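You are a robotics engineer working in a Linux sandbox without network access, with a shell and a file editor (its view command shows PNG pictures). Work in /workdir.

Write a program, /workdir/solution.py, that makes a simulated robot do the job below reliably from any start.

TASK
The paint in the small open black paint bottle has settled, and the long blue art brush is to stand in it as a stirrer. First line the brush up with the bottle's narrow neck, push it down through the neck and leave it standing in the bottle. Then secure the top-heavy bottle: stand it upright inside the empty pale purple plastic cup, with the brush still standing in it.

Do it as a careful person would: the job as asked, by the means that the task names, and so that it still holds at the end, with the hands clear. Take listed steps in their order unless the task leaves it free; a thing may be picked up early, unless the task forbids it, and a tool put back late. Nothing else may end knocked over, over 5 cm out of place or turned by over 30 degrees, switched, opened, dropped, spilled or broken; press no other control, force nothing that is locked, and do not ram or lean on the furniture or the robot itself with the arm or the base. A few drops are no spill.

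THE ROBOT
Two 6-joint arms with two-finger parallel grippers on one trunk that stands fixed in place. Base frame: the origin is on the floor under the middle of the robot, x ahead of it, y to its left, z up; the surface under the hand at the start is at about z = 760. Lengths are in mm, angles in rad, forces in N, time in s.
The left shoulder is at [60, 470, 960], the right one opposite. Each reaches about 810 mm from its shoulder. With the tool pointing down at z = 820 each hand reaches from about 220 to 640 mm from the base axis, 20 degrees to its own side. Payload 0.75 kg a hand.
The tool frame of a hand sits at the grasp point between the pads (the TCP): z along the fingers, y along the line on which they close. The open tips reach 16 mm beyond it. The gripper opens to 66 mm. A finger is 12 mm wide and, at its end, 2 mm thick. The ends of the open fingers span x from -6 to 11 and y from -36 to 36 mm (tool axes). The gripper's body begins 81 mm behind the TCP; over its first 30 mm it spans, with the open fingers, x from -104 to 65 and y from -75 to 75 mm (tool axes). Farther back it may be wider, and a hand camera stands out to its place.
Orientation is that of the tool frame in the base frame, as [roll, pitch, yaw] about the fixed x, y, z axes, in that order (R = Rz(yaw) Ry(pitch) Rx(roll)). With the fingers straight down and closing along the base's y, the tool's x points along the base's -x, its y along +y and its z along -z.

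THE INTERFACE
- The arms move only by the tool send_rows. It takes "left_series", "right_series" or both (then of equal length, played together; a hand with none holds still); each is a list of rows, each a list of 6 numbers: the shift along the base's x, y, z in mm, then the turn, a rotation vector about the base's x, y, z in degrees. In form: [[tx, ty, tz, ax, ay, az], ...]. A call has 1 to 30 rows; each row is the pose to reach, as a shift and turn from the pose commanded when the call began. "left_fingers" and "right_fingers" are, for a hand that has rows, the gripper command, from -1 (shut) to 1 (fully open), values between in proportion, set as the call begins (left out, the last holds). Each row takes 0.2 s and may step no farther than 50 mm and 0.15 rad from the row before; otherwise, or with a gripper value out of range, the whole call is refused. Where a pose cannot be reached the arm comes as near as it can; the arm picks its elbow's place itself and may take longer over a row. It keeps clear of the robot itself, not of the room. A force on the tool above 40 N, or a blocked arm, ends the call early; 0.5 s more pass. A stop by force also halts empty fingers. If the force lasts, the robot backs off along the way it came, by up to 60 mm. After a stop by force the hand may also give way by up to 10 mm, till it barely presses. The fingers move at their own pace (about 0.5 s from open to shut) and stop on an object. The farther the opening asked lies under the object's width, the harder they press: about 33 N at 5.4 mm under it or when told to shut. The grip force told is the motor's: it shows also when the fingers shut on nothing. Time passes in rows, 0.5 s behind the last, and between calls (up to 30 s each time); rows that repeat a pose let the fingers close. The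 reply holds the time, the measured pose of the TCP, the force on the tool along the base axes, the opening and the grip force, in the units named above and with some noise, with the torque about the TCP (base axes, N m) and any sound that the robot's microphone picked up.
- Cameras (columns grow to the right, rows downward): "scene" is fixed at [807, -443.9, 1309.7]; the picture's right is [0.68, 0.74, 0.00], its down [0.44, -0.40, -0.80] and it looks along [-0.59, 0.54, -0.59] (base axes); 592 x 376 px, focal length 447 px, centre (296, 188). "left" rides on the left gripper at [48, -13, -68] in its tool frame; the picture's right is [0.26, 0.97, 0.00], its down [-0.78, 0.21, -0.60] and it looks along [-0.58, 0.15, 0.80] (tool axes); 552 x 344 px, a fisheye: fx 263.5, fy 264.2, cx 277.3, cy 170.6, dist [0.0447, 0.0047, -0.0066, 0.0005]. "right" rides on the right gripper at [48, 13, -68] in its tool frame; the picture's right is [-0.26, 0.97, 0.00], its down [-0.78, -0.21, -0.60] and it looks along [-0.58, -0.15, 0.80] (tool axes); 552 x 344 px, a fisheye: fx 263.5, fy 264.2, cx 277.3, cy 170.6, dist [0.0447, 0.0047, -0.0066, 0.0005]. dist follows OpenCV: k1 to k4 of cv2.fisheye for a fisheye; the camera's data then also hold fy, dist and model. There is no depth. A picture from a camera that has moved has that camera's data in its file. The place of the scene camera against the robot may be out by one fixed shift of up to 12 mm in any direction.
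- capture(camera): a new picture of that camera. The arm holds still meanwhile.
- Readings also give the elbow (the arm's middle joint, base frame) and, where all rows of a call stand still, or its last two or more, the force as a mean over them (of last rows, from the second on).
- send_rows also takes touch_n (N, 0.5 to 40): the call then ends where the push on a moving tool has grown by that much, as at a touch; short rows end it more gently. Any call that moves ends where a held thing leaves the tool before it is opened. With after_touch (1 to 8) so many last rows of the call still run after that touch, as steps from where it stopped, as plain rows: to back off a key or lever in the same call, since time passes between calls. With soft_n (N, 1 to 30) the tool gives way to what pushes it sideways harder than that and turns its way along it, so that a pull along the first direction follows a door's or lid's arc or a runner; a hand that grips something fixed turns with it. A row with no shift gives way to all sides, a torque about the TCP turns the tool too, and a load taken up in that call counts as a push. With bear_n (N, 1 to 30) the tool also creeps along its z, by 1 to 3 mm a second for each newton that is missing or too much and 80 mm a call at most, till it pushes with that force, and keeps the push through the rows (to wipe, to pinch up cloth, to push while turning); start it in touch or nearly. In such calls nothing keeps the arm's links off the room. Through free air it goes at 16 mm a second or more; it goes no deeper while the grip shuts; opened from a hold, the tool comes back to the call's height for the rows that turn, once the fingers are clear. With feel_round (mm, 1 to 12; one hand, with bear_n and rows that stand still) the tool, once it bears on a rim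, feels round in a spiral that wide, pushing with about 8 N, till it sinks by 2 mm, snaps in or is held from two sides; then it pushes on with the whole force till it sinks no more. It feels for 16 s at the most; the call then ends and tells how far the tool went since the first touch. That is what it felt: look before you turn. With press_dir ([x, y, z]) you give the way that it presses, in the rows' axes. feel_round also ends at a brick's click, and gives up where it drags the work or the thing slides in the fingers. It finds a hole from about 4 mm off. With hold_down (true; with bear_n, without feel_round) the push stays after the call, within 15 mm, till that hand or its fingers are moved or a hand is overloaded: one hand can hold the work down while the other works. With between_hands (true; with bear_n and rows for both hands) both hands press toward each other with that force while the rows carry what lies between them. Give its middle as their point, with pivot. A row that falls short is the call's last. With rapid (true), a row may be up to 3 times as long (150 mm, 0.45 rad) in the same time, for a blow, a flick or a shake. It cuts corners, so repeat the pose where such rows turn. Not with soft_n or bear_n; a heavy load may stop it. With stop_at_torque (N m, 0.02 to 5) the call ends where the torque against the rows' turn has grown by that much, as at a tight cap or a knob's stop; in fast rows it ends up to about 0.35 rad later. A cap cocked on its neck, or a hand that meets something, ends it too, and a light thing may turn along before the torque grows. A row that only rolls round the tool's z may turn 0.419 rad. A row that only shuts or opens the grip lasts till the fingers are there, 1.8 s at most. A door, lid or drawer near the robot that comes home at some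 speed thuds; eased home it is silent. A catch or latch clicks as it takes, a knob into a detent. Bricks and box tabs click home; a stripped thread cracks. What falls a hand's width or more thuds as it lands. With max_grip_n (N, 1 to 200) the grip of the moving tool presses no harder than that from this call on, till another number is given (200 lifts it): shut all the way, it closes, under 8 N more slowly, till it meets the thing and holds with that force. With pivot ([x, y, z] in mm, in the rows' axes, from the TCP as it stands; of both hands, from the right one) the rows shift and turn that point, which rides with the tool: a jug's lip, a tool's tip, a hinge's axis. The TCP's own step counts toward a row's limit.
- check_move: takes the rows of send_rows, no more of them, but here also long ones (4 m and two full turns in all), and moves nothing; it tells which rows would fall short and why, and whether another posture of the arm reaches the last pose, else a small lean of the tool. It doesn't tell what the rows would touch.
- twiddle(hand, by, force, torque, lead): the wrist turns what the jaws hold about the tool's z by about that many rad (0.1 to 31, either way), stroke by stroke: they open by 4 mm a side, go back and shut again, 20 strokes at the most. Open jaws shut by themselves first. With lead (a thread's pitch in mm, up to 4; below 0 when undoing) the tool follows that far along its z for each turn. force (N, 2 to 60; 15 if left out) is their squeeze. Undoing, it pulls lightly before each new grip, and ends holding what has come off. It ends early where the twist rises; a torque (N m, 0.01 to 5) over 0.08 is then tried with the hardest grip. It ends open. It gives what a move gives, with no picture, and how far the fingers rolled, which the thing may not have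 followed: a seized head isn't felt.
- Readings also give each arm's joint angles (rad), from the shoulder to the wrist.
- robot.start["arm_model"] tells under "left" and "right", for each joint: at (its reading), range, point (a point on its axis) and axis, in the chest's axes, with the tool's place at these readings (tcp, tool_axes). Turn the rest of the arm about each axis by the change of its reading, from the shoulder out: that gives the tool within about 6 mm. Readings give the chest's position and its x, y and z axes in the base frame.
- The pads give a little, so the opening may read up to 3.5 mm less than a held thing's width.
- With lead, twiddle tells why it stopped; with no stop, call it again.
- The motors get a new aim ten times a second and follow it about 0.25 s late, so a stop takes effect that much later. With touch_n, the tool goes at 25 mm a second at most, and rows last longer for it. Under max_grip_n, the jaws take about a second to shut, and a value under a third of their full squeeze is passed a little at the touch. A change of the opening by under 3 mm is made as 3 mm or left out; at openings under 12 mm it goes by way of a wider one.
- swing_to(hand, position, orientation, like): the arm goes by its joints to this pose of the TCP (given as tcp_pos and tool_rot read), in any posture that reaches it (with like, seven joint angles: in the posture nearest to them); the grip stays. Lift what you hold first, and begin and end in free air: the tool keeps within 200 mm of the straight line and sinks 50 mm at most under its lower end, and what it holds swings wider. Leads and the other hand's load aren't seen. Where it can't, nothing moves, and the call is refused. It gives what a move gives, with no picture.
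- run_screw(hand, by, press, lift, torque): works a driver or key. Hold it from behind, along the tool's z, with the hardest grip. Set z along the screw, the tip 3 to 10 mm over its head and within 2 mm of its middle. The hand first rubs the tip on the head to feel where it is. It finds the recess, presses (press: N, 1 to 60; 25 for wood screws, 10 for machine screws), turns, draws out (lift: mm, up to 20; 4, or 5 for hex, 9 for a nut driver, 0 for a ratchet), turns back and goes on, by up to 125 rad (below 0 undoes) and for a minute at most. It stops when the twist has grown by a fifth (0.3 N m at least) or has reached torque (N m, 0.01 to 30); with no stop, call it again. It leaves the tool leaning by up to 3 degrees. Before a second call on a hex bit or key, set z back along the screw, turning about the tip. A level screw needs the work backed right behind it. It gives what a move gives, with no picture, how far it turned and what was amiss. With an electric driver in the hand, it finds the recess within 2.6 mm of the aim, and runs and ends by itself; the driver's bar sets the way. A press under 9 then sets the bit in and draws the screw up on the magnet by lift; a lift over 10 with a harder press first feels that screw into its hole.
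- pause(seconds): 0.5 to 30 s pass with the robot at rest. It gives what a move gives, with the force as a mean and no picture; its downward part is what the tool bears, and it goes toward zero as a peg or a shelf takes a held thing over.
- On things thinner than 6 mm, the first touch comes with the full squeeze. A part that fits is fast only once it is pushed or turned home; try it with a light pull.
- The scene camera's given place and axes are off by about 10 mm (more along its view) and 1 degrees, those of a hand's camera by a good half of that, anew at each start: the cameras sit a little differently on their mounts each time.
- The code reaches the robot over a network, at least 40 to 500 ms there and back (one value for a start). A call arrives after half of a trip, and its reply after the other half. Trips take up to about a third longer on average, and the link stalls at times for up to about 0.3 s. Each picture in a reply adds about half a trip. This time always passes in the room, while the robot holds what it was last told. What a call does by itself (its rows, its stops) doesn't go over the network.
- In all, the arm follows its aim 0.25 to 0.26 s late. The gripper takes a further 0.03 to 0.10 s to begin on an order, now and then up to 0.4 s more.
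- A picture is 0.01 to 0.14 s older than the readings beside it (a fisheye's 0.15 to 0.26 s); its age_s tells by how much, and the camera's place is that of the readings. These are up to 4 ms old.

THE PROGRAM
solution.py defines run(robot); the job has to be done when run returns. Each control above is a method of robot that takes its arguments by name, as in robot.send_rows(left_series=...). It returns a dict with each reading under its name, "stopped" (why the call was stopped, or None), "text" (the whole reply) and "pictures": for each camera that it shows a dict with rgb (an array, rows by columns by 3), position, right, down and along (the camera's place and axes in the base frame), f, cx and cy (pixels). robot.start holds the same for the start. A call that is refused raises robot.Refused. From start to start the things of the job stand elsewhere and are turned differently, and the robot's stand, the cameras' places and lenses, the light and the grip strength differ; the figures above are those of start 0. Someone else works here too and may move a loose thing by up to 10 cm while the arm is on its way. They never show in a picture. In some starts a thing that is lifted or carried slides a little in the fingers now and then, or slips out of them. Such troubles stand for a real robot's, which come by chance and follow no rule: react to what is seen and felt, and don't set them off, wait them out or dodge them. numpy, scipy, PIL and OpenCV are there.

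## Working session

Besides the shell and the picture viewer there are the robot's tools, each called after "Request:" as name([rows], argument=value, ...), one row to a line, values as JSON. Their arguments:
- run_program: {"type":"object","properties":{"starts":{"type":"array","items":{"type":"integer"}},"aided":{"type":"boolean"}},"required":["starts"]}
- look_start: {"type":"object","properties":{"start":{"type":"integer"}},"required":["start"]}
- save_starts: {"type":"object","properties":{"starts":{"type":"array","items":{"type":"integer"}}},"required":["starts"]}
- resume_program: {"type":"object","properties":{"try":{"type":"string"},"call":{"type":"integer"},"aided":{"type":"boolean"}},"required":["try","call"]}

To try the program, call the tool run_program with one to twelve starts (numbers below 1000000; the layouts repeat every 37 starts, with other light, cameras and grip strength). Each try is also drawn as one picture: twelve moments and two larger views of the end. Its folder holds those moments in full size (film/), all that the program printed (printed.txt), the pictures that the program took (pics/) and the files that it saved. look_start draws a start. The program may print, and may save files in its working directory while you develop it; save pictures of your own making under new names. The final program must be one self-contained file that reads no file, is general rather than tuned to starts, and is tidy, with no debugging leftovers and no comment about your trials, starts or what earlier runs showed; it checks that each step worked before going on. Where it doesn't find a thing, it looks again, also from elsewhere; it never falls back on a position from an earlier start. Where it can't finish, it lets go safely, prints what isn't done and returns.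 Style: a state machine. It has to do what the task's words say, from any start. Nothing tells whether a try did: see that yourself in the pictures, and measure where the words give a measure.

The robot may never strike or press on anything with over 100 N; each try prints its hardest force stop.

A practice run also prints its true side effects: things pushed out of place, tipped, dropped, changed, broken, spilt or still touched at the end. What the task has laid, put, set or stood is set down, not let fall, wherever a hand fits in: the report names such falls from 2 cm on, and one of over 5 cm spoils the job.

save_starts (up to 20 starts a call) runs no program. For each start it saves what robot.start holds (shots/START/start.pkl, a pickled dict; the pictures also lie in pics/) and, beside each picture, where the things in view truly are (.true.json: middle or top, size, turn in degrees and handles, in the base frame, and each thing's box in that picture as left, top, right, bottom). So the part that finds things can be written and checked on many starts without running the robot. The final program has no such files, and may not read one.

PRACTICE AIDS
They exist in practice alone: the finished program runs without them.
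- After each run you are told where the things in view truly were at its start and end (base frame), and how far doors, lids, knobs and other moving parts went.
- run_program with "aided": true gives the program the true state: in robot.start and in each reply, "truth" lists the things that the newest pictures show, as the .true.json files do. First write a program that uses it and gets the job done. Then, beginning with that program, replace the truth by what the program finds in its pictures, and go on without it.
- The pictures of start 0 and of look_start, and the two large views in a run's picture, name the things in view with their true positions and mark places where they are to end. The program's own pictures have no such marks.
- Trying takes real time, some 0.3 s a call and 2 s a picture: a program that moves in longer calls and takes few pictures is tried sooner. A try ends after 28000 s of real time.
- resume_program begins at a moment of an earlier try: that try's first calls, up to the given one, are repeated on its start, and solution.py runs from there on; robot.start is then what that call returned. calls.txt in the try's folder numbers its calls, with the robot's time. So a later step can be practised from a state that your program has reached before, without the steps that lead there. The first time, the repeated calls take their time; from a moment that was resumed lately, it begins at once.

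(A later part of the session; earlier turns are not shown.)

```bash
cd /workdir && cat src/e_kinematics.py src/f_room.py src/g_arm.py src/h_eyes.py
```

```text
# ---------------------------------------------------------------- the arms as a model

UPPER_ARM, FOREARM, HAND_LENGTH, CRANK = 305.9, 300.0, 199.7, 0.1974
LOWEST = np.array([-3.054, -1.815, 0.035, -3.054, -1.833, -3.054]) + 0.08
HIGHEST = np.array([3.054, 1.222, 3.107, 3.054, 2.199, 3.054]) - 0.08
WIDE_OPEN = 66.0


def shoulder(hand):
    return np.array([60.0, -470.0 * SIDE[hand], 960.0])


def about(axis, angles):
    """Turn matrices about a base axis (0 to 2) for an array of angles."""
    i, j = (axis + 1) % 3, (axis + 2) % 3
    matrices = np.zeros(np.shape(angles) + (3, 3))
    matrices[..., axis, axis] = 1.0
    matrices[..., i, i] = matrices[..., j, j] = np.cos(angles)
    matrices[..., j, i] = np.sin(angles)
    matrices[..., i, j] = -np.sin(angles)
    return matrices


def arm_frames(hand, joints):
    """The place and axes of the tool, the wrist and the elbow for an array of postures."""
    waist, lift, bend, roll, pitch, spin = np.moveaxis(np.asarray(joints, float), -1, 0)
    base = about(2, SIDE[hand] * waist)
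    elbow = shoulder(hand) + UPPER_ARM * (base @ about(1, lift + CRANK))[..., 2]
    forearm = base @ about(1, lift + bend)
    wrist = elbow + FOREARM * forearm[..., 2]
    axes = forearm @ about(2, SIDE[hand] * roll) @ about(1, pitch) @ about(2, SIDE[hand] * spin)
    return wrist + HAND_LENGTH * axes[..., 2], axes, wrist, elbow


def tool_pose(hand, joints):
    return Pose(*arm_frames(hand, joints)[:2])


def postures(hand, poses):
    """Joint angles for each pose, with the wrist bent either way: (2, poses, 6).  NaN where out of reach."""
    axes = np.array([pose.axes for pose in poses])
    reach = np.array([pose.place for pose in poses]) - HAND_LENGTH * axes[..., 2] - shoulder(hand)
    cosine = (norm(reach) ** 2 - UPPER_ARM ** 2 - FOREARM ** 2) / (2 * UPPER_ARM * FOREARM)
    bend = np.arccos(np.clip(cosine, -1.0, 1.0))
    lift = (np.arctan2(norm(reach[:, :2]), reach[:, 2])
            - np.arctan2(FOREARM * np.sin(bend), UPPER_ARM + FOREARM * np.cos(bend)))
    rest = np.swapaxes(about(2, bearing(reach)) @ about(1, lift + bend), 1, 2) @ axes
    joints = np.array([np.column_stack([
        SIDE[hand] * bearing(reach), lift - CRANK, bend + CRANK,
        SIDE[hand] * np.arctan2(way * rest[:, 1, 2], way * rest[:, 0, 2]),
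        way * np.arccos(np.clip(rest[:, 2, 2], -1.0, 1.0)),
        SIDE[hand] * np.arctan2(way * rest[:, 2, 1], -way * rest[:, 2, 0])]) for way in (1.0, -1.0)])
    joints[((joints < LOWEST) | (joints > HIGHEST)).any(-1) | (cosine > 0.97)] = np.nan
    return joints


def aimed(azimuth, pitch, camera_up=False):
    """Tool axes with the fingers pointing `pitch` below the horizon and closing sideways."""
    axes = about(2, azimuth) @ about(1, np.pi / 2 + pitch)
    return axes * [-1.0, -1.0, 1.0] if camera_up else axes


def between(start, end, share):
    twist = turn_vector(end.axes @ start.axes.T)
    return start.turned(twist * share, start.place).shifted((end.place - start.place) * share)


def line(start, end, step, turn_step=0.08):
    """Poses on the straight way from one pose to another, without the first."""
    twist = norm(turn_vector(end.axes @ start.axes.T))
    count = int(np.ceil(max(norm(end.place - start.place) / step, twist / turn_step, 1.0)))
    return [between(start, end, share) for share in np.arange(1, count + 1) / count]


FINGER_BALLS = np.array([(3, 3, 9, 7), (2, 8, -10, 13), (0, 14, -35, 21), (-3, 16, -60, 24)], float)
HAND_BALLS = np.array([(0, -52, -96, 27), (0, 0, -100, 32), (0, 52, -96, 27), (-45, 0, -112, 35), (-76, 0, -108, 34),
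                       (47, 0, -78, 24), (35, 0, -105, 28), (0, 0, -148, 36)], float)


def arm_balls(hand, joints, opening, load=()):
    """Balls (x, y, z, radius) that cover an arm in each posture: first its fingers, last its load."""
    place, axes, wrist, elbow = arm_frames(hand, joints)
    fingers = FINGER_BALLS + [0.0, opening / 2, 0.0, 0.0]

    def carried(balls):
        centres = place[..., None, :] + balls[:, :3] @ np.swapaxes(axes, -1, -2)
        return np.concatenate([centres, np.broadcast_to(balls[:, 3:], centres.shape[:-1] + (1,))], -1)

    def link(start, end, shares):
        centres = start[..., None, :] + np.array(shares)[:, None] * (end - start)[..., None, :]
        return np.concatenate([centres, np.full(centres.shape[:-1] + (1,), 36.0)], -1)

    return np.concatenate([carried(np.vstack([fingers, fingers * [1, -1, 1, 1], HAND_BALLS])),
                           link(wrist, elbow, (0.0, 0.17, 0.35, 0.55, 0.75, 1.0)),
                           link(elbow, shoulder(hand), (0.25, 0.5)), carried(thing_balls(load))], -2)


def thing_balls(things):
    """Balls that cover the things given."""
    chains = {BOTTLE: [(15, 20), (40, 19), (62, 20), (87, 11)], CUP: [(22, 30), (52, 37)],
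              BRUSH: [(height, 6) for height in range(5, 230, 18)]}
    return np.array([(*thing.at(height), radius) for thing in things if thing
                     for height, radius in chains[thing.shape]]).reshape(-1, 4)


def ball_gaps(balls, others):
    """How far each of the balls is from the nearest of the others."""
    if not len(others):
        return np.full(balls.shape[:-1], 999.0)
    squares = (np.sum(balls[..., :3] ** 2, -1)[..., None] - 2 * balls[..., :3] @ others[:, :3].T
               + np.sum(others[:, :3] ** 2, -1))
    return (np.sqrt(np.maximum(squares, 0.0)) - others[:, 3]).min(-1) - balls[..., 3]


# ---------------------------------------------------------------- where the arms may go

STAND_FRONT, STAND_TOP = 205.0, 838.0
CELL, FIRST_CELL, CELLS = 10.0, np.array([280.0, -560.0, TABLE + 4.0]), (52, 113, 22)


class Room:
    """The clutter on the table: whatever no picture shows to be air in front of bare wood."""

    def __init__(self, views, things):
        cells = FIRST_CELL + CELL * np.moveaxis(np.indices(CELLS), 0, -1)
        covered, clear = np.zeros(CELLS, bool), np.zeros(CELLS, bool)
        for view in views:
            busy = cv2.dilate((cv2.blur(view.maps['foreign'], (7, 7)) > 0.4).astype(np.float32), np.ones((7, 7)))
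            seen, hit = view.sees(cells), view.sample(busy, view.project(cells)) > 0.5
            covered |= seen & hit
            clear |= seen & ~hit
        on_table = np.logical_or.accumulate(clear[..., 0], 0)
        solid = np.logical_and.accumulate(covered & ~clear & on_table[..., None], 2)
        solid[..., 15:] = False
        solid[ball_gaps(np.insert(cells[..., 0, :], 3, 0.0, -1), thing_balls(things)) < 30.0] = False
        self.bare = CELL * distance_transform_edt(~solid[..., 0] & on_table)
        solid[..., 0] = False
        solid[-1, :, 0] = True
        self.distance = CELL * distance_transform_edt(~solid)

    def clutter_gaps(self, points):
        index = (points - FIRST_CELL) / CELL
        inside = np.clip(index, 0, np.array(CELLS) - 1)
        gaps = map_coordinates(self.distance, inside.reshape(-1, 3).T, order=1).reshape(points.shape[:-1])
        return np.hypot(gaps, CELL * norm(index - inside))

    def bare_around(self, points):
        """How far the bare table reaches around points on it."""
        return map_coordinates(self.bare, ((points - FIRST_CELL)[:, :2] / CELL).T, order=1)

    def clearance(self, balls, obstacles, at_work=False):
        """The least gap of an arm's balls in each posture.  Fingers at work may come down to the table."""
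        centres, radii = balls[..., :3], balls[..., 3]
        table = centres[..., 2] - radii - TABLE
        if at_work:
            table[..., :2 * len(FINGER_BALLS)] = np.inf
        stand = np.maximum(centres[..., 0] - STAND_FRONT, centres[..., 2] - STAND_TOP) - radii
        return np.minimum.reduce([table, stand, self.clutter_gaps(centres) - radii,
                                  ball_gaps(balls, obstacles)]).min(-1)


# ---------------------------------------------------------------- driving an arm

PLAY = np.array([2.0, 11.0, 7.0, 1.5, 3.0, 1.5]) / 1000.0
SAG = np.array([0.0, 15.5, 7.0, 0.0, 3.5, 0.0]) / 1000.0
LEAST_TURN = np.array([0.6, 3.0, 2.0, 2.0, 2.0, 2.0]) / 1000.0
SHOULDER_LOAD = np.array([0.0, 0.02, 0.0, 0.0, 0.0, 0.0]) / 1000.0


class Setback(Exception):
    """A step did not go as planned."""


class Arm:
    """One arm, steered by its readings.

    Each joint sags under its command, and friction leaves it some play to either side.  The
    arm keeps count of its command, takes up the play before a move and centres it afterwards,
    so that the joints do not creep.
    """

    def __init__(self, robot, hand):
        self.robot, self.hand = robot, hand
        self.load = ()
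        self.partner = self.nominal_mount = self.mount = self.blank = None
        self.read(robot.start)
        self.command = self.joints + self.lead(self.joints, 0.0)

    def read(self, reply):
        self.joints = np.delete(np.array(reply[self.hand + '_joint angles'], float), 2)
        self.tool = Pose(reply[self.hand + '_tcp_pos'],
                         Rotation.from_euler('xyz', reply[self.hand + '_tool_rot']).as_matrix())
        self.opening = reply[self.hand + '_opening']

    def take(self, reply, command):
        self.read(reply)
        self.partner.read(reply)
        self.command = command
        if reply['stopped']:
            self.command = self.joints + self.lead(self.joints, 0.0)
            raise Setback(f"the {self.hand} arm was stopped: {reply['stopped']}")

    def balls(self):
        return arm_balls(self.hand, self.joints, self.opening, self.load)

    def lead(self, joints, ways):
        """How far the command must be from the joints to move them up (1), down (-1) or not at all (0)."""
        place, _, wrist, _ = arm_frames(self.hand, joints)
        load = SHOULDER_LOAD * norm(flat((place + wrist) / 2 - shoulder(self.hand)))
        return (PLAY + load) * ways - SAG - load

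    def course(self, goal, step=20.0):
        """Postures on the straight way to a pose, or None.  The first is the present one."""
        options = postures(self.hand, [self.tool, *line(self.tool, goal, step)])
        jumps = np.abs(np.diff(options, axis=1, prepend=np.broadcast_to(self.joints, (2, 1, 6)))).max((1, 2))
        jumps = np.nan_to_num(jumps, nan=9.0)
        return options[np.argmin(jumps)] if jumps.min() < 0.7 else None

    def send(self, commands):
        origin = pose = tool_pose(self.hand, self.command)
        rows = []
        for joints in commands:
            for pose in line(pose, tool_pose(self.hand, joints), 48.0, 0.14):
                twist = np.degrees(turn_vector(pose.axes @ origin.axes.T))
                rows.append([*map(float, pose.place - origin.place), *map(float, twist)])
        self.take(self.robot.send_rows(**{self.hand + '_series': rows + rows[-1:]}), commands[-1])

    def follow(self, course):
        """Drive through a list of postures, from the present one, in one call."""
        lead, mark, commands = self.command - course[0], course[0], []
        for last, joints in zip(course, course[1:]):
            moves = np.abs(joints - mark) > LEAST_TURN
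            ways = np.sign(joints - mark) * moves
            wanted = self.lead(joints, ways)
            lead = np.where(moves & (((wanted - lead) * ways > 0) | (np.abs(joints - course[0]) > 0.05)), wanted, lead)
            mark = np.where(moves, joints, mark)
            commands += [joints + lead] if commands else [last + lead, joints + lead]
        self.send(commands)

    def move(self, goal, step=20.0):
        """Move the tool in a straight line, `step` mm a row."""
        course = self.course(goal, step)
        if course is None:
            raise Setback(f'the {self.hand} arm has no straight way to its goal')
        for first in range(0, len(course) - 1, 20):
            self.follow(course[first:first + 21])
        if norm(goal.place - self.tool.place) > 25.0:
            raise Setback(f'the {self.hand} arm fell short of its goal')

    def go(self, goal, step=20.0, within=5.0):
        """Move the tool in a straight line, trim its place to `within` mm and rest there."""
        for _ in range(3):
            self.move(goal, step)
            if norm(goal.place - self.tool.place) <= within:
                break
        self.rest()

    def touch_down(self, goal, beyond):
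        """Lower the tool to a pose and up to `beyond` mm past it, until it is held up.  Tells whether it was."""
        held_up = False
        for depth in np.arange(-4.0, beyond + 6.0, 3.5):
            aim = goal.shifted(-depth * UP)
            self.move(aim, 6.0)
            held_up = self.tool.place[2] - aim.place[2] > 5.0
            if held_up:
                break
        self.rest()
        return held_up

    def rest(self):
        self.send([self.joints + self.lead(self.joints, 0.0)])

    def swing(self, joints):
        """Go to a posture by the joints, through free air."""
        command = joints + self.lead(joints, np.sign(joints - self.joints) * (np.abs(joints - self.joints) > 0.05))
        goal = tool_pose(self.hand, command)
        self.take(self.robot.swing_to(
            hand=self.hand, position=goal.place.tolist(), like=np.insert(command, 2, 0.0).tolist(),
            orientation=Rotation.from_matrix(goal.axes).as_euler('xyz').tolist()), command)
        self.rest()

    def set_fingers(self, opening, **options):
        order = {self.hand + '_series': [[0.0] * 6] * 4, self.hand + '_fingers': 2.0 * opening / WIDE_OPEN - 1.0}
        self.take(self.robot.send_rows(**order, **options), self.command)


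# ---------------------------------------------------------------- looking

class Eyes:
    """Takes pictures and finds things in them."""

    def __init__(self, robot, arms):
        self.robot, self.arms, self.wood = robot, arms, {}
        pictures = robot.start['pictures']
        for hand, arm in arms.items():
            arm.nominal_mount = arm.mount = arm.tool.inverse() @ View(pictures[hand]).given

    def look(self, camera):
        picture = self.robot.capture(camera=camera)['pictures'][camera]
        view = View(picture, self.wood.get(camera))
        self.wood[camera] = view.wood
        if camera in self.arms:
            arm = self.arms[camera]
            view.tool = view.given @ arm.nominal_mount.inverse()
            self.place_camera(view, arm)
        return view

    @staticmethod
    def place_camera(view, arm):
        view.given = view.pose = view.tool @ arm.mount
        view.pivot, view.slack = view.tool.place, (10.0, 0.06)
        view.mask(finger_cover(view, view.tool, arm.opening))

    def calibrate(self, arm, views):
        """Find a hand's camera in the tool frame from pictures taken with its fingers wide open."""
        for view in views:
            view.mask()
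        arm.mount, agreement = fit_mount([(view, arm.opening) for view in views], arm.nominal_mount)
        arm.blank = copy.copy(views[0])
        arm.blank.tool = Pose()
        for view in [*views, arm.blank]:
            self.place_camera(view, arm)
        if agreement < 0.5:
            raise Setback(f'the {arm.hand} camera does not show its fingers clearly')


def agreed_place(views, shape):
    """The place of a shape on the table on which most pictures agree, and its sighting in each; or None."""
    finds = [(number, sighting(view, rough, may_turn=True))
             for number, view in enumerate(views) for rough in search_table(view, shape)]
    finds = [(number, seen, seen.moved(views[number].pose))
             for number, seen in sorted(finds, key=lambda find: find[1].support) if seen.support > 0.25]
    best, best_score = None, 0.55
    for _, _, thing in finds:
        group = {number: (seen, placed) for number, seen, placed in finds
                 if norm(placed.middle - thing.middle) < 60.0 and abs(placed.axis @ thing.axis) > 0.95}
        score = sum(seen.support ** 2 for seen, _ in group.values()) ** 0.5
        if score >= best_score:
            best, best_score = (thing, group), score
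    if best is None:
        return None
    thing, group = best
    if sum(seen.support * seen.taper * (placed.axis @ thing.axis) for seen, placed in group.values()) < 0.0:
        thing = thing.reversed()
    return thing.on_table(), {number: seen if placed.axis @ thing.axis > 0.0 else seen.reversed()
                              for number, (seen, placed) in group.items()}


def spot(view, guess, spread=45.0, tilt=0.12, hidden=None, screens=()):
    """A thing's sighting in one picture near where it is expected, or None."""
    finds = [sighting(view, rough, hidden, screens=screens) for rough in search_near(view, guess, spread, tilt, hidden)]
    best = max(finds, key=lambda seen: seen.support, default=None)
    return best if best and best.support > 0.2 else None


def measure(views, base, other=None, hidden=None):
    """Fit a thing that stands on the table, and another that is in it or over it, to close pictures.

    The pictures' cameras are moved into one frame with both things.  Gives the things found.
    """
    things, sightings = [base.copy(True)] + ([other.copy(False)] if other else []), {}
    for number, view in enumerate(views):
        for index, thing in enumerate(things):
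            shift = np.zeros(3)
            if index:
                shift = view.pose.apply(sightings[number, 0].middle) - base.middle
                screens = [sightings[number, 0].moved(view.pose)]
                seen = spot(view, thing.moved(view.drift.shifted(shift)), 40.0, 0.25, hidden, screens)
            else:
                seen = spot(view, thing, hidden=None if other else hidden)
            if seen is None:
                raise Setback(f'the {thing.shape.name} is not where it was expected')
            sightings[number, index] = seen
    fit(views, things, sightings)
    for thing in things:
        if thing.support < 0.35:
            raise Setback(f'the pictures do not agree on the {thing.shape.name}')
    return things
```

```bash
cd /workdir && cat src/i_plans.py
```

```text
# ---------------------------------------------------------------- choosing poses and ways

NECK_TOP, INNER_FLOOR = BOTTLE.high, 4.0
BRUSH_HOVER, CUP_HOVER = NECK_TOP + 55.0, CUP.high + 28.0
NECK_GRIP = np.array([9.0, 0.0, 5.0])
NECK_GRIP_HEIGHT = 84.0
BRUSH_OPENING = 40.0
AZIMUTHS = np.radians(np.arange(-180.0, 180.0, 10.0))


def brush_grip(brush, height, lean, side):
    """The tool pose that pinches a lying brush `height` mm from its tip, the fingertips on the table."""
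    axes = aimed(bearing(brush.axis), np.pi / 2 + lean) * [side, side, 1.0]
    corners = np.array([(8.0, 0.0, TIP_Z), (-1.5, 0.0, TIP_Z)]) @ axes.T
    place = flat(brush.at(height) - axes @ [PAD_X, 0.0, TIP_Z - BRUSH_LYING])
    return Pose(place + (TABLE - corners[:, 2].min()) * UP, axes)


def neck_grip(foot, azimuth, pitch):
    """The tool pose that holds a bottle by its neck, with the lower edge of the pads just over its shoulder."""
    axes = aimed(azimuth, pitch)
    return Pose(foot + NECK_GRIP_HEIGHT * UP - axes @ NECK_GRIP, axes)


def upright(tool, held, foot, azimuth=None):
    """The tool pose that stands a held thing (tool frame) upright on a point, turned to an azimuth if given."""
    axes = turn(turn_between(tool.axes @ held.axis, UP)) @ tool.axes
    if azimuth is not None:
        axes = about(2, azimuth - bearing(axes[:, 2])) @ axes
    return Pose(foot - axes @ held.origin, axes)


def backed_off(pose, distance):
    return pose.shifted(-distance * pose.axes[:, 2])


class Planner:
    """Rates poses by reach and clearance, and finds ways between them."""

    def __init__(self):
        self.room = Room([], [])
        self.random = np.random.default_rng(0)
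        self.whim = 0.0

    def rate(self, hand, moves, obstacles, opening=WIDE_OPEN, steady=True, way=None):
        """The cost and postures of each move (a list of poses).  What cannot be done costs infinity.

        A `steady` move is steered in straight lines, so its wrist must stay bent the same way.
        """
        joints = postures(hand, [pose for move in moves for pose in move]).reshape(2, len(moves), -1, 6)
        bent = np.abs(joints[..., 4])
        stretch = norm(arm_frames(hand, joints)[2] - shoulder(hand)).max(-1)
        spare = np.minimum(joints - LOWEST, HIGHEST - joints).min((-1, -2))
        cost = 0.5 * np.maximum(stretch - 520.0, 0.0) + 150.0 * np.maximum(bent.max(-1) - 1.6, 0.0)
        possible = (stretch < 590.0) & (bent.max(-1) < 1.8)
        if steady:
            cost += 100.0 * np.maximum(0.55 - bent.min(-1), 0.0) + 200.0 * np.maximum(0.25 - spare, 0.0)
            possible &= (bent.min(-1) > 0.25) & (np.abs(np.diff(joints, axis=2)).max((-1, -2), initial=0.0) < 1.6)
        cost += 4.0 * np.abs(joints[..., 3]).max(-1) + self.whim * self.random.random(cost.shape)
        if way is not None:
            possible[1 - way] = False
        cost[~possible] = np.inf
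        gaps = self.room.clearance(arm_balls(hand, joints[possible], opening), obstacles, True).min(-1)
        cost[possible] += np.where(gaps > 6.0, 1.5 * np.maximum(40.0 - gaps, 0.0), np.inf)
        best = np.argmin(cost, 0), np.arange(len(moves))
        return cost[best], joints[best]

    def brush_hover(self, hand, tool, held, bottle, obstacles):
        """The cost and postures of the best way to hold the brush over the bottle and push it down."""
        moves = []
        for azimuth in AZIMUTHS:
            low = upright(tool, held, bottle.at(INNER_FLOOR), azimuth)
            moves.append([low.shifted((BRUSH_HOVER - INNER_FLOOR) * UP), low, backed_off(low, 70.0)])
        cost, joints = self.rate(hand, moves, obstacles, BRUSH_OPENING)
        return cost.min(), joints[np.argmin(cost)]

    def brush_pick(self, hands, brush, bottle, obstacles):
        """The best (cost, hand, grip, first posture) to pick the brush up so that it reaches the bottle."""
        grips = list(itertools.product((140.0, 155.0), np.radians([-15.0, 0.0, 12.0, 24.0]), (1.0, -1.0)))
        poses = [brush_grip(brush, *grip) for grip in grips]
        options = [(np.inf, None, None, None)]
        for hand in hands:
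            costs, joints = self.rate(hand, [[backed_off(pose, 90.0), pose] for pose in poses], obstacles,
                                      BRUSH_OPENING)
            for cost, grip, pose, (first, _) in zip(costs, grips, poses, joints):
                if np.isfinite(cost):
                    cost += 25.0 * abs(grip[1] - 0.1) + 20.0 * (grip[2] < 0.0)
                    if bottle:
                        cost += self.brush_hover(hand, pose, brush.moved(pose.inverse()), bottle, obstacles)[0]
                    options.append((cost, hand, grip, first))
        return min(options, key=lambda option: option[0])

    def bottle_carry(self, hands, bottle, foot, rise, bystanders):
        """The best (cost, hand, grip azimuth, pitch, end azimuth, first posture) to stand the bottle on a point.

        The bottle is carried `rise` mm over the table.
        """
        options = [(np.inf, None, None, None, None, None)]
        for hand, pitch in itertools.product(hands, np.radians([12.0, 20.0])):
            grips = [neck_grip(bottle.origin, azimuth, pitch) for azimuth in AZIMUTHS]
            costs, joints = self.rate(hand, [[backed_off(grip, 90.0), grip, grip.shifted(rise * UP)] for grip in grips],
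                                      thing_balls(bystanders))
            for k in np.argsort(costs)[:min(6, np.isfinite(costs).sum())]:
                held = bottle.moved(grips[k].inverse())
                cost, end = self.bottle_way(hand, joints[k, 2], held, foot, rise, bystanders)
                options.append((costs[k] + cost, hand, AZIMUTHS[k], pitch, end, joints[k, 0]))
        return min(options, key=lambda option: option[0])

    def bottle_way(self, hand, start, held, foot, rise, bystanders):
        """The cost and azimuth of the best way on from a posture that holds the bottle to stand it on a point."""
        tool = tool_pose(hand, start)
        changes = np.radians(np.arange(-60.0, 61.0, 10.0))
        moves = []
        for change in changes:
            low = upright(tool, held, foot, bearing(tool.axes[:, 2]) + change)
            high = low.shifted((TABLE + rise - foot[2]) * UP)
            moves.append([*(between(tool, high, share) for share in np.linspace(0.0, 1.0, 7)),
                          low, backed_off(low, 70.0)])
        others = [thing for thing in bystanders if norm(flat(thing.origin - foot)) > 1.0]
        costs, joints = self.rate(hand, moves, thing_balls(others), way=int(start[4] < 0.0))
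        costs += 8.0 * np.abs(changes)
        return costs.min(), bearing(tool.axes[:, 2]) + changes[np.argmin(costs)]

    def viewpoints(self, arm, marks, screens, obstacles):
        """Two postures, well apart, from which a hand's camera sees the marks past the screens; or None."""
        centre = (marks.min(0) + marks.max(0)) / 2
        slants = [(True, -0.2), (True, -0.05), (True, 0.12), (False, 0.9), (False, 1.05), (False, 1.2)]
        poses = []
        for azimuth, (camera_up, pitch), distance in itertools.product(AZIMUTHS, slants, (190.0, 230.0, 280.0)):
            axes = aimed(azimuth, pitch, camera_up)
            camera = arm.mount.place * [1.0, 0.0, 1.0]
            poses.append(Pose(centre - axes @ (camera + distance * np.array([-np.sin(0.6), 0.0, np.cos(0.6)])), axes))
        costs, joints = self.rate(arm.hand, [[pose] for pose in poses], obstacles + [0.0, 0.0, 0.0, 12.0], steady=False)
        usable = np.flatnonzero(np.isfinite(costs))
        costs, joints, sights = costs[usable], joints[usable, 0], np.zeros((len(usable), 3))
        for k, pose in enumerate(poses[k] for k in usable):
            eye = pose.apply(arm.mount.place)
            rays = np.insert(eye + np.linspace(0.1, 1.0, 19)[:, None, None] * (marks - eye), 3, 0.0, -1)
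            seen = arm.blank.sees(pose.inverse().apply(marks)) & (ball_gaps(rays, screens).min(0) > 0.0)
            sights[k] = centre - eye
            costs[k] += (150.0 * np.mean(~seen) + 0.15 * norm(sights[k])
                         + 60.0 * max(unit(sights[k])[2] + 0.42, 0.0))
        apart = np.abs(np.sin(bearing(sights)[:, None] - bearing(sights)))
        pairs = (costs[:, None] + costs + 120.0 * np.maximum(0.9 - apart, 0.0)
                 + 5.0 * np.abs(joints[:, None] - joints).max(-1, initial=0.0))
        pairs[apart < 0.45] = np.inf
        if not np.isfinite(pairs).any():
            return None
        return [joints[k] for k in np.unravel_index(np.argmin(pairs), pairs.shape)]

    def route(self, arm, goal, obstacles, direct=True):
        """Postures by which an arm can swing to a goal posture through free air, or None."""
        def gaps_of(joints):
            return self.room.clearance(arm_balls(arm.hand, joints, arm.opening, arm.load), obstacles)

        ends = np.array([arm.joints, goal])
        end_gaps, end_places = gaps_of(ends), arm_frames(arm.hand, ends)[0]
        shares = np.linspace(0.0, 1.0, 18)[:, None]
        for count in (0, 16, 26, 26)[not direct:]:
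            stops = ends[0] + np.clip(self.random.uniform(-0.5, 1.5, (200, 1)), 0.0, 1.0) * (ends[1] - ends[0])
            stops += self.random.normal(0.0, [0.2, 0.05, 0.2, 0.2, 0.25, 0.2], (200, 6))
            stops[:, 1] -= self.random.uniform(0.0, 0.6, 200)
            stops = np.clip(stops, LOWEST, np.minimum(HIGHEST, [9.0, 9.0, 2.6, 9.0, 1.7, 9.0]))
            nodes = np.vstack([ends, stops[gaps_of(stops) > 50.0][:count]])
            first, second = (index[not direct:] for index in np.triu_indices(len(nodes), 1))
            paths = nodes[first, None] + shares * (nodes[second] - nodes[first])[:, None]
            places = arm_frames(arm.hand, paths)[0]
            wanted = np.minimum(45.0, (end_gaps + 0.25 * norm(places[..., None, :] - end_places)).min(-1))
            short = np.maximum(wanted - gaps_of(paths), 0.0).max(1)
            stray = norm(places - (places[:, :1] + shares * (places[:, -1:] - places[:, :1]))).max(1)
            sink = places[:, [0, -1], 2].min(1) - places[..., 2].min(1)
            lengths = np.zeros((len(nodes), len(nodes)))
            lengths[first, second] = ((np.abs(paths[:, -1] - paths[:, 0]).max(1) + 0.5 + 0.2 * short)
                                      * (short < (12.0 if count else 4.0)) * (stray < 160.0) * (sink < 35.0))
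            distances, onward = dijkstra(lengths, directed=False, indices=1, return_predecessors=True)
            if np.isfinite(distances[0]):
                way = [onward[0]]
                while way[-1] != 1:
                    way.append(onward[way[-1]])
                return nodes[way]
        return None
```

```bash
cd /workdir && cat src/j_job.py dev/debug.py dev/lib.py
```

```text
# ---------------------------------------------------------------- the job

LOOKOUTS = ((340.0, 110.0, 1070.0), (400.0, 330.0, 1070.0))
PARKING = (300.0, 430.0, 1110.0)
MOST_SETBACKS = 10
LOW_CARRY = 14.0


class Job:
    """The state machine.  Each state is a method that returns the next one, or None at the end."""

    def __init__(self, robot):
        self.robot = robot
        self.arms = {hand: Arm(robot, hand) for hand in HANDS}
        for hand, arm in self.arms.items():
            arm.partner = self.arms[OTHER[hand]]
        self.eyes, self.planner = Eyes(robot, self.arms), Planner()
        self.bottle = self.cup = self.brush = None
        self.holder = self.viewpoints = self.target = None
        self.brush_stands = self.bottle_secured = False
        self.setbacks = 0

    def run(self):
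        state = self.survey
        while state:
            try:
                state = state()
            except (Setback, self.robot.Refused) as trouble:
                print(f'{state.__name__}: {trouble}')
                self.setbacks += 1
                self.planner.whim = 10.0 * self.setbacks
                state = self.recover if self.setbacks <= MOST_SETBACKS else None
        print('done' if self.bottle_secured else 'not done')

    # ------------------------------------------------------------ helpers

    def loose_things(self):
        """The job's things that are not in a hand."""
        held = [thing.shape for arm in self.arms.values() for thing in arm.load]
        return [thing for thing in (self.bottle, self.cup, self.brush) if thing and thing.shape not in held]

    def travel(self, arm, goal):
        """Swing an arm to a posture, clear of everything known."""
        obstacles = np.vstack([thing_balls(self.loose_things()), arm.partner.balls() + [0.0, 0.0, 0.0, 10.0]])
        for direct in (True, False, False):
            route = self.planner.route(arm, goal, obstacles, direct)
            try:
                for joints in () if route is None else route:
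                    arm.swing(joints)
            except self.robot.Refused as refusal:
                print(f'the {arm.hand} arm tries another way: {refusal}')
                continue
            if route is not None:
                return
        raise Setback(f'the {arm.hand} arm finds no free way')

    def look_down_from(self, arm, place):
        joints = postures(arm.hand, [Pose(np.multiply(place, [1.0, -SIDE[arm.hand], 1.0]), aimed(0.0, np.pi / 2))])[0, 0]
        if np.abs(joints - arm.joints).max() > 0.1:
            self.travel(arm, joints)

    def park(self, arm):
        self.look_down_from(arm, PARKING)

    def close_in(self, arm, thing, grip_of, distances, hidden=None):
        """Bring a hand to each distance before a grip on a standing thing, looking before each step.

        Gives the grip, and the thing, in the frame of that arm's readings.
        """
        for distance in distances:
            view = self.eyes.look(arm.hand)
            found, = measure([view], thing, hidden=hidden)
            truly = view.pose @ arm.mount.inverse()
            wanted = grip_of(found)
            grip = Pose(view.tool.place + wanted.place - truly.place, wanted.axes @ truly.axes.T @ view.tool.axes)
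            thing = found.moved(grip @ wanted.inverse())
            if distance is not None:
                arm.go(grip.shifted(-distance * wanted.axes[:, 2]), 12.0, 2.0 + 0.1 * distance)
        return grip, thing

    def post_observer(self, base, marks, screens):
        """Choose two viewpoints for the free hand, clear of the holder on its way down."""
        arm = self.holder
        low = upright(arm.tool, arm.load[0], base.at(INNER_FLOOR))
        sweep = postures(arm.hand, [arm.tool, between(arm.tool, low, 0.5), low, backed_off(low, 70.0)])
        sweep = sweep[int(arm.joints[4] < 0.0)]
        holder = arm_balls(arm.hand, sweep[np.isfinite(sweep[:, 0])], WIDE_OPEN)
        column = thing_balls([thing.moved(pose) for thing in arm.load for pose in (arm.tool, low)])
        self.viewpoints = self.planner.viewpoints(
            arm.partner, marks, np.vstack([holder[:, 2 * len(FINGER_BALLS):].reshape(-1, 4), thing_balls(screens)]),
            np.vstack([holder.reshape(-1, 4), column, thing_balls(self.loose_things())]))
        if self.viewpoints is None:
            raise Setback('there is no place from which to watch')
        self.travel(arm.partner, self.viewpoints[0])

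    def two_views(self):
        """Pictures from both viewpoints of the observer."""
        observer = self.holder.partner
        first, then = self.eyes.look(observer.hand), self.holder.tool
        self.viewpoints.reverse()
        self.travel(observer, self.viewpoints[0])
        first.drift = then @ self.holder.tool.inverse()
        return [first, self.eyes.look(observer.hand)]

    def observe(self, base, hidden=None):
        """Measure the held thing against the one it goes into, which becomes `target` in the holder's frame."""
        arm = self.holder
        held = arm.load[0].moved(arm.tool)
        seen_base, seen = measure(self.two_views(), base, held.moved(Pose(base.origin - self.target.origin)), hidden)
        fix = arm.tool.inverse() @ arm.tool.turned(turn_between(held.axis, seen.axis), arm.tool.place)
        arm.load = [thing.moved(fix) for thing in arm.load]
        self.target = base.moved(Pose(arm.tool.apply(arm.load[0].origin) - seen.origin + seen_base.origin - base.origin))
        return seen.origin - seen_base.origin, norm(turn_between(seen.axis, UP))

    def over_target(self, height):
        return upright(self.holder.tool, self.holder.load[0], self.target.at(height))

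    def ease_down(self, height):
        """Lower the held thing to a height over the target, turning the wrist to keep its foot on the axis."""
        arm = self.holder
        wrist, foot = arm.tool.apply([0.0, 0.0, -HAND_LENGTH]), arm.tool.apply(arm.load[0].origin)
        lever = np.cross(np.eye(3), foot - wrist).T[:2]
        goal = arm.tool.turned(np.linalg.pinv(lever) @ (self.target.origin - foot)[:2], wrist)
        arm.move(goal.shifted((self.target.at(height) - goal.apply(arm.load[0].origin))[2] * UP), 5.0)
        miss = arm.tool.apply(arm.load[0].origin) - self.target.at(height)
        return norm(flat(miss)), miss[2]

    def let_go(self, arm, opening):
        arm.load = ()
        arm.set_fingers(opening)
        arm.go(backed_off(arm.tool, 70.0), 12.0, 10.0)

    def take_bottle(self, hand, azimuth, pitch, first):
        """Grip the standing bottle by its neck."""
        arm = self.holder = self.arms[hand]
        self.park(arm.partner)
        arm.set_fingers(WIDE_OPEN)
        self.travel(arm, first)
        bottle = self.bottle
        for distances in ((45.0, 0.0, None), (0.0, None), (0.0, None)):
            grip, bottle = self.close_in(arm, bottle, lambda found: neck_grip(found.origin, azimuth, pitch), distances)
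            miss = (grip.place - arm.tool.place) @ arm.tool.axes
            if (np.abs(miss) < [2.0, 2.0, 4.0]).all():
                break
        arm.set_fingers(0.0)
        if not 12.5 < arm.opening < 19.0:
            self.let_go(arm, WIDE_OPEN)
            raise Setback("the fingers did not close on the bottle's neck")
        riders = [Thing(BRUSH, bottle.at(INNER_FLOOR), bottle.axis)] if self.brush_stands else []
        arm.load = [thing.moved(arm.tool.inverse()) for thing in (bottle, *riders)]
        return bottle.origin - self.bottle.origin

    # ------------------------------------------------------------ states

    def survey(self):
        """Look over the table from several places, and find the things and the clutter."""
        views = []
        for arm in self.arms.values():
            self.park(arm.partner)
            arm.set_fingers(WIDE_OPEN)
            own = []
            for place in LOOKOUTS:
                self.look_down_from(arm, place)
                own.append(self.eyes.look(arm.hand))
            if arm.blank is None:
                self.eyes.calibrate(arm, own)
            views += own
            self.park(arm)
        views.append(self.eyes.look('scene'))
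        things, sightings = [], {}
        for shape in (BOTTLE, CUP) if self.brush_stands else (BOTTLE, CUP, BRUSH):
            found = agreed_place(views, shape)
            if found is None:
                raise Setback(f'the {shape.name} is not to be seen')
            sightings.update({(number, len(things)): seen for number, seen in found[1].items()})
            things.append(found[0])
        fit(views, things, sightings)
        if self.brush_stands:
            things.append(Thing(BRUSH, things[0].at(INNER_FLOOR), UP))
        self.bottle, self.cup, self.brush = things
        self.planner.room = Room(views, things)
        return self.lift_bottle if self.brush_stands else self.pick_brush

    def pick_brush(self):
        cost, hand, grip, first = self.planner.brush_pick(HANDS, self.brush, self.bottle,
                                                          thing_balls([self.bottle, self.cup]))
        if not np.isfinite(cost):
            raise Setback('no hand can take the brush to the bottle')
        arm = self.holder = self.arms[hand]
        self.park(arm.partner)
        self.travel(arm, first)
        _, brush = self.close_in(arm, self.brush, lambda found: brush_grip(found, *grip), (45.0,))
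        arm.set_fingers(BRUSH_OPENING)
        pose, brush = self.close_in(arm, brush, lambda found: brush_grip(found, *grip), (15.0, None))
        if not arm.touch_down(pose, 12.0):
            raise Setback('the fingers did not reach the table')
        arm.set_fingers(0.0)
        if not 2.0 < arm.opening < 11.0:
            self.let_go(arm, BRUSH_OPENING)
            raise Setback('the fingers did not close on the brush')
        arm.load = [brush.moved(pose.inverse())]
        arm.go(arm.tool.shifted(130.0 * UP), 15.0, 20.0)
        return self.line_up

    def line_up(self):
        """Hold the brush upright with its tip just over the middle of the neck."""
        arm = self.holder
        cost, joints = self.planner.brush_hover(arm.hand, arm.tool, arm.load[0], self.bottle,
                                                thing_balls([self.bottle, self.cup]))
        if not np.isfinite(cost):
            raise Setback('the brush does not reach the bottle')
        self.travel(arm, joints[0])
        self.target = self.bottle
        arm.go(self.over_target(NECK_TOP + 40.0))
        self.post_observer(self.bottle, self.bottle.at(np.r_[10:100:10, 150:260:12]), [self.cup])
        for _ in range(5):
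            offset, tilt = self.observe(self.bottle, self.grip_zone())
            if norm(flat(offset)) < 4.0 and tilt < 0.035 and offset[2] < NECK_TOP + 26.0:
                return self.push_down
            arm.go(self.over_target(NECK_TOP + 16.0), 10.0, 2.0)
        raise Setback('the brush does not settle over the neck')

    def grip_zone(self):
        """The heights of the held brush that the fingers may hide."""
        brush = self.holder.load[0]
        height = -brush.origin @ brush.axis
        return height - 22.0, height + 22.0

    def push_down(self):
        arm = self.holder
        for height in (9.0, 7.0, 6.0, 5.5, 5.0):
            if self.ease_down(NECK_TOP + height)[0] < 1.2 and height < 8.0:
                break
        for height in (-4.0, -13.0, -28.0):
            if self.ease_down(NECK_TOP + height)[1] > 6.0:
                raise Setback('the brush is held up at the neck')
        arm.rest()
        offset, tilt = self.observe(self.bottle, self.grip_zone())
        if norm(flat(offset)) > 6.0 or offset[2] > NECK_TOP - 10.0:
            raise Setback('the brush is not in the neck')
        arm.go(self.over_target(36.0), 6.0, 3.0)
        self.observe(self.bottle, self.grip_zone())
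        if not arm.touch_down(self.over_target(INNER_FLOOR), 8.0):
            print('no floor felt')
        self.let_go(arm, WIDE_OPEN)
        return self.check_brush

    def check_brush(self):
        self.brush = Thing(BRUSH, self.bottle.at(INNER_FLOOR), UP)
        bottle, brush = measure(self.two_views(), self.bottle, self.brush, (0.0, NECK_TOP))
        if norm(flat(brush.at(NECK_TOP - INNER_FLOOR) - bottle.origin)) > 7.0 or brush.origin[2] > TABLE + 20.0:
            raise Setback('the brush does not stand in the bottle')
        self.brush_stands = True
        return self.lift_bottle

    def lift_bottle(self):
        cost, hand, azimuth, pitch, end, first = self.planner.bottle_carry(
            HANDS, self.bottle, self.cup.at(CUP_FLOOR), CUP_HOVER, [self.cup])
        if not np.isfinite(cost):
            raise Setback('no hand can take the bottle to the cup')
        error = self.take_bottle(hand, azimuth, pitch, first)
        arm = self.holder
        arm.go(arm.tool.shifted(CUP_HOVER * UP), 10.0)
        self.target = self.cup.moved(Pose(error))
        arm.go(upright(arm.tool, arm.load[0], self.target.at(CUP_HOVER), end), 12.0)
        return self.lower_bottle

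    def lower_bottle(self):
        arm = self.holder
        self.post_observer(self.cup, self.cup.at(np.r_[10:180:10]), [])
        for _ in range(4):
            offset, tilt = self.observe(self.cup, (76.0, 96.0))
            if norm(flat(offset)) < 5.0 and tilt < 0.05:
                break
            arm.go(self.over_target(CUP.high + 14.0), 10.0, 2.0)
        else:
            raise Setback('the bottle does not settle over the cup')
        arm.go(self.over_target(40.0), 8.0, 3.0)
        self.observe(self.cup, (76.0, 96.0))
        if not arm.touch_down(self.over_target(CUP_FLOOR), 8.0):
            print('no floor felt')
        self.let_go(arm, WIDE_OPEN)
        self.bottle = self.cup.moved(Pose(CUP_FLOOR * UP))
        self.bottle.shape = BOTTLE
        self.brush = Thing(BRUSH, self.bottle.at(INNER_FLOOR), UP)
        return self.check_end

    def check_end(self):
        views = self.two_views()
        cup, bottle = measure(views, self.cup, self.bottle, (0.0, 62.0))
        self.bottle_secured = True
        for arm in self.arms.values():
            self.park(arm)
        return None

    def recover(self):
        return None


def run(robot):
    Job(robot).run()


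# ======== debug
import pickle, time, traceback
np.set_printoptions(linewidth=200,suppress=True,precision=1)
DBG={'n':0,'truth':{},'log':[],'job':None}
def dlog(*a):
    with open('debug.txt','a') as f: print(*a,file=f)
def canvas(v,k=2): return cv2.resize((255*np.clip(v.colour[:,:,::-1]/255.,0,1)**0.7).astype(np.uint8),None,fx=k,fy=k,interpolation=cv2.INTER_CUBIC)
class Spy:
    def __init__(s,r): s.r=r; s.start=r.start; s.Refused=r.Refused; s.calls=0; s.note(r.start)
    def note(s,r):
        for t in r.get('truth') or []: DBG['truth'][t['name']]=t
        if 'time' in r: DBG['time']=r['time']
    def __getattr__(s,name):
        def call(**kw):
            r=getattr(s.r,name)(**kw); s.calls+=1; s.note(r); DBG['call']=s.calls
            if name=='capture': DBG['pic']=(s.calls,kw['camera'],{k:v for k,v in r['pictures'][kw['camera']].items() if k!='rgb'})
            else:
                extra=[l for l in r['text'].split('\n') if not l.startswith(('time','left_','right_','chest','left joints','right joints'))]
                if extra: dlog('   TEXT',s.calls,extra)
                f=max(norm(np.array(r[h+'_force'])) for h in HANDS)
                if f>32: dlog('   FORCE',s.calls,round(f))
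            return r
        return call
_look=Eyes.look
def look(s,c):
    v=_look(s,c); v.pic=DBG['pic']; v.opening=s.arms[c].opening if c in s.arms else None; return v
Eyes.look=look
def vinfo(v): return dict(pic=v.pic,given=(v.given.place,v.given.axes),pose=(v.pose.place,v.pose.axes),tool=v.tool and (v.tool.place,v.tool.axes),opening=v.opening,wood=v.wood,drift=(v.drift.place,v.drift.axes))
def tinfo(t): return t and (t.shape.name,t.origin,t.axis,t.standing,t.support)
_measure=measure
def measure(views,base,other=None,hidden=None):
    rec=dict(base=tinfo(base),other=tinfo(other),hidden=hidden,out=None,truth=dict(DBG['truth']))
    try:
        out=_measure(views,base,other,hidden); rec['out']=[tinfo(t) for t in out]
        s=' '.join(f'{t.shape.name} {t.origin} sup {t.support:.2f}' for t in out)
        if other: s+=f' offset {out[1].origin-out[0].origin} tilt {np.degrees(out[1].axis[:2])}'
        else: v=views[0]; e=v.pose@v.given.inverse(); s+=f' hand err {e.apply(v.pivot)-v.pivot} {np.degrees(turn_vector(e.axes))}'
        dlog(f"  M{len(DBG['log'])}",[v.pic[0] for v in views],s)
        if other and DBG['truth']:
            N={'bottle':'black paint bottle','cup':'plastic cup','brush':'art brush'}; H={'bottle':48,'cup':36.5,'brush':112.5}
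            a,b=(DBG['truth'].get(N[t.shape.name]) for t in out)
            if a and b: dlog('      true centre diff',np.subtract(b['centre'],a['centre']),'measured',out[1].at(H[other.shape.name])-out[0].at(H[base.shape.name]),'tilts',a.get('tilt'),b.get('tilt'))
        return out
    except Setback as e:
        dlog(f"  M{len(DBG['log'])}",[v.pic[0] for v in views],'FAILED',e); raise
    finally:
        rec['views']=[vinfo(v) for v in views]; DBG['log'].append(rec)
def trace(cls,name,fmt):
    f=getattr(cls,name)
    def g(s,*a,**k):
        t0=time.process_time(); r=f(s,*a,**k); m=fmt(s,a,r)
        if m is not None: dlog(f"  [{DBG.get('call')}] {name}",m,f'({time.process_time()-t0:.1f}s)' if time.process_time()-t0>1 else '')
        return r
    setattr(cls,name,g)
trace(Arm,'move',lambda s,a,r:f'{s.hand[0]} to {a[0].place} err {s.tool.place-a[0].place}')
trace(Arm,'swing',lambda s,a,r:f'{s.hand[0]} {np.round(a[0]*100).astype(int)} at {s.tool.place} err {s.tool.place-tool_pose(s.hand,a[0]).place}')
trace(Arm,'set_fingers',lambda s,a,r:f'{s.hand[0]} {a[0]} -> {s.opening}')
trace(Job,'ease_down',lambda s,a,r:f'{a[0]} -> {np.array(r)}')
trace(Planner,'brush_pick',lambda s,a,r:f'{r[:3]}')
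trace(Planner,'bottle_carry',lambda s,a,r:f'{r[:5]}')
trace(Planner,'viewpoints',lambda s,a,r:f'{r is not None}')
trace(Eyes,'calibrate',lambda s,a,r:f'{a[0].mount.place-a[0].nominal_mount.place}')
for _n in [n for n in vars(Job) if n in ('survey','pick_brush','line_up','push_down','check_brush','lift_bottle','lower_bottle','check_end','recover','shift_bottle','give_up')]:
    def _w(f,n):
        def g(s):
            dlog(f"== {n} call {DBG.get('call')} t {DBG.get('time')}")
            try: r=f(s)
            except Exception as e: dlog('!!',type(e).__name__,e); raise
            if n=='survey': dlog('  ',[(t.shape.name,t.origin.round().tolist()[:2],round(float(t.support),2)) for t in (s.bottle,s.cup,s.brush)]); np.save('room.npy',(s.planner.room.distance==0).sum(2))
            return r
        g.__name__=n; return g
    setattr(Job,_n,_w(getattr(Job,_n),_n))
def run(robot):
    try: Job(Spy(robot)).run()
    finally: pickle.dump(DBG['log'],open('log.pkl','wb'))
import glob,pickle,json,sys,time
for f in sorted(glob.glob('/workdir/src/*.py')): exec(compile(open(f).read(),f,'exec'))
np.set_printoptions(linewidth=200,suppress=True,precision=2)
def shot(s): return pickle.load(open(f'/workdir/shots/{s}/start.pkl','rb'))
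def truth(s):
    T={}
    for c in ['scene','left','right']:
        for t in json.load(open(f'/workdir/shots/{s}/pics/000_{c}.true.json'))['things']: T.setdefault(t['name'],t)
    return T
def loadpic(f):
    p=json.load(open(f+'.json')); p['rgb']=cv2.imread(f+'.png')[:,:,::-1]; return p
def rpose(r,h): return Pose(r[h+'_tcp_pos'],Rotation.from_euler('xyz',r[h+'_tool_rot']).as_matrix())
def canvas(v,k=2): return cv2.resize((255*np.clip(v.colour[:,:,::-1]/255.,0,1)**0.7).astype(np.uint8),None,fx=k,fy=k,interpolation=cv2.INTER_CUBIC)
def dots(im,px,col,k=2,r=1):
    for p in px:
        if np.abs(p).max()<5000: cv2.circle(im,(int((p[0]+.5)*k*8-4),int((p[1]+.5)*k*8-4)),r*8,col,-1,cv2.LINE_AA,3)
def handview(pic,tool,opening,mount=None):
    v=View(pic); nominal=tool.inverse()@v.given
    if mount is None: mount,q=fit_mount([(v,opening)],nominal); v.mq=q
    v.mount=mount; v.given=v.pose=tool@mount; v.pivot=tool.place; v.slack=(10.,0.06); v.mask(finger_cover(v,tool,opening)); return v
def overlay(v,things,k=2):
    im=canvas(v,k); m=cv2.resize(v.valid,None,fx=k,fy=k)<0.5; im[m]=im[m]*0.7+np.array([60,0,0])
    for t in things:
        p,n=t.outline(v.pose.place,4.); 
        if len(p): dots(im,v.project(p),(0,255,0),k)
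    return im
def tile(ims,cols,f='/workdir/dev/g.png'):
    H=max(i.shape[0] for i in ims);W=max(i.shape[1] for i in ims); ims=[cv2.copyMakeBorder(i,0,H-i.shape[0],0,W-i.shape[1],0) for i in ims]
    while len(ims)%cols: ims.append(ims[0]*0)
    cv2.imwrite(f,np.vstack([np.hstack(ims[i:i+cols]) for i in range(0,len(ims),cols)]))
```

```bash
cd /workdir && tail -12 runs/012_start5/calls.txt | cut -c1-400; ls runs/012_start5
```

```text
30 31.4 s capture
31 33.1 s send_rows
32 34.1 s send_rows
33 34.1 s capture
34 35.6 s send_rows
35 36.8 s send_rows
36 37.7 s send_rows
37 39.3 s send_rows
38 42.0 s send_rows
39 43.0 s send_rows
40 45.7 s swing_to
41 46.7 s send_rows
calls.txt
debug.txt
film
film.png
log.pkl
pics
printed.txt
room.npy
solution.py
```

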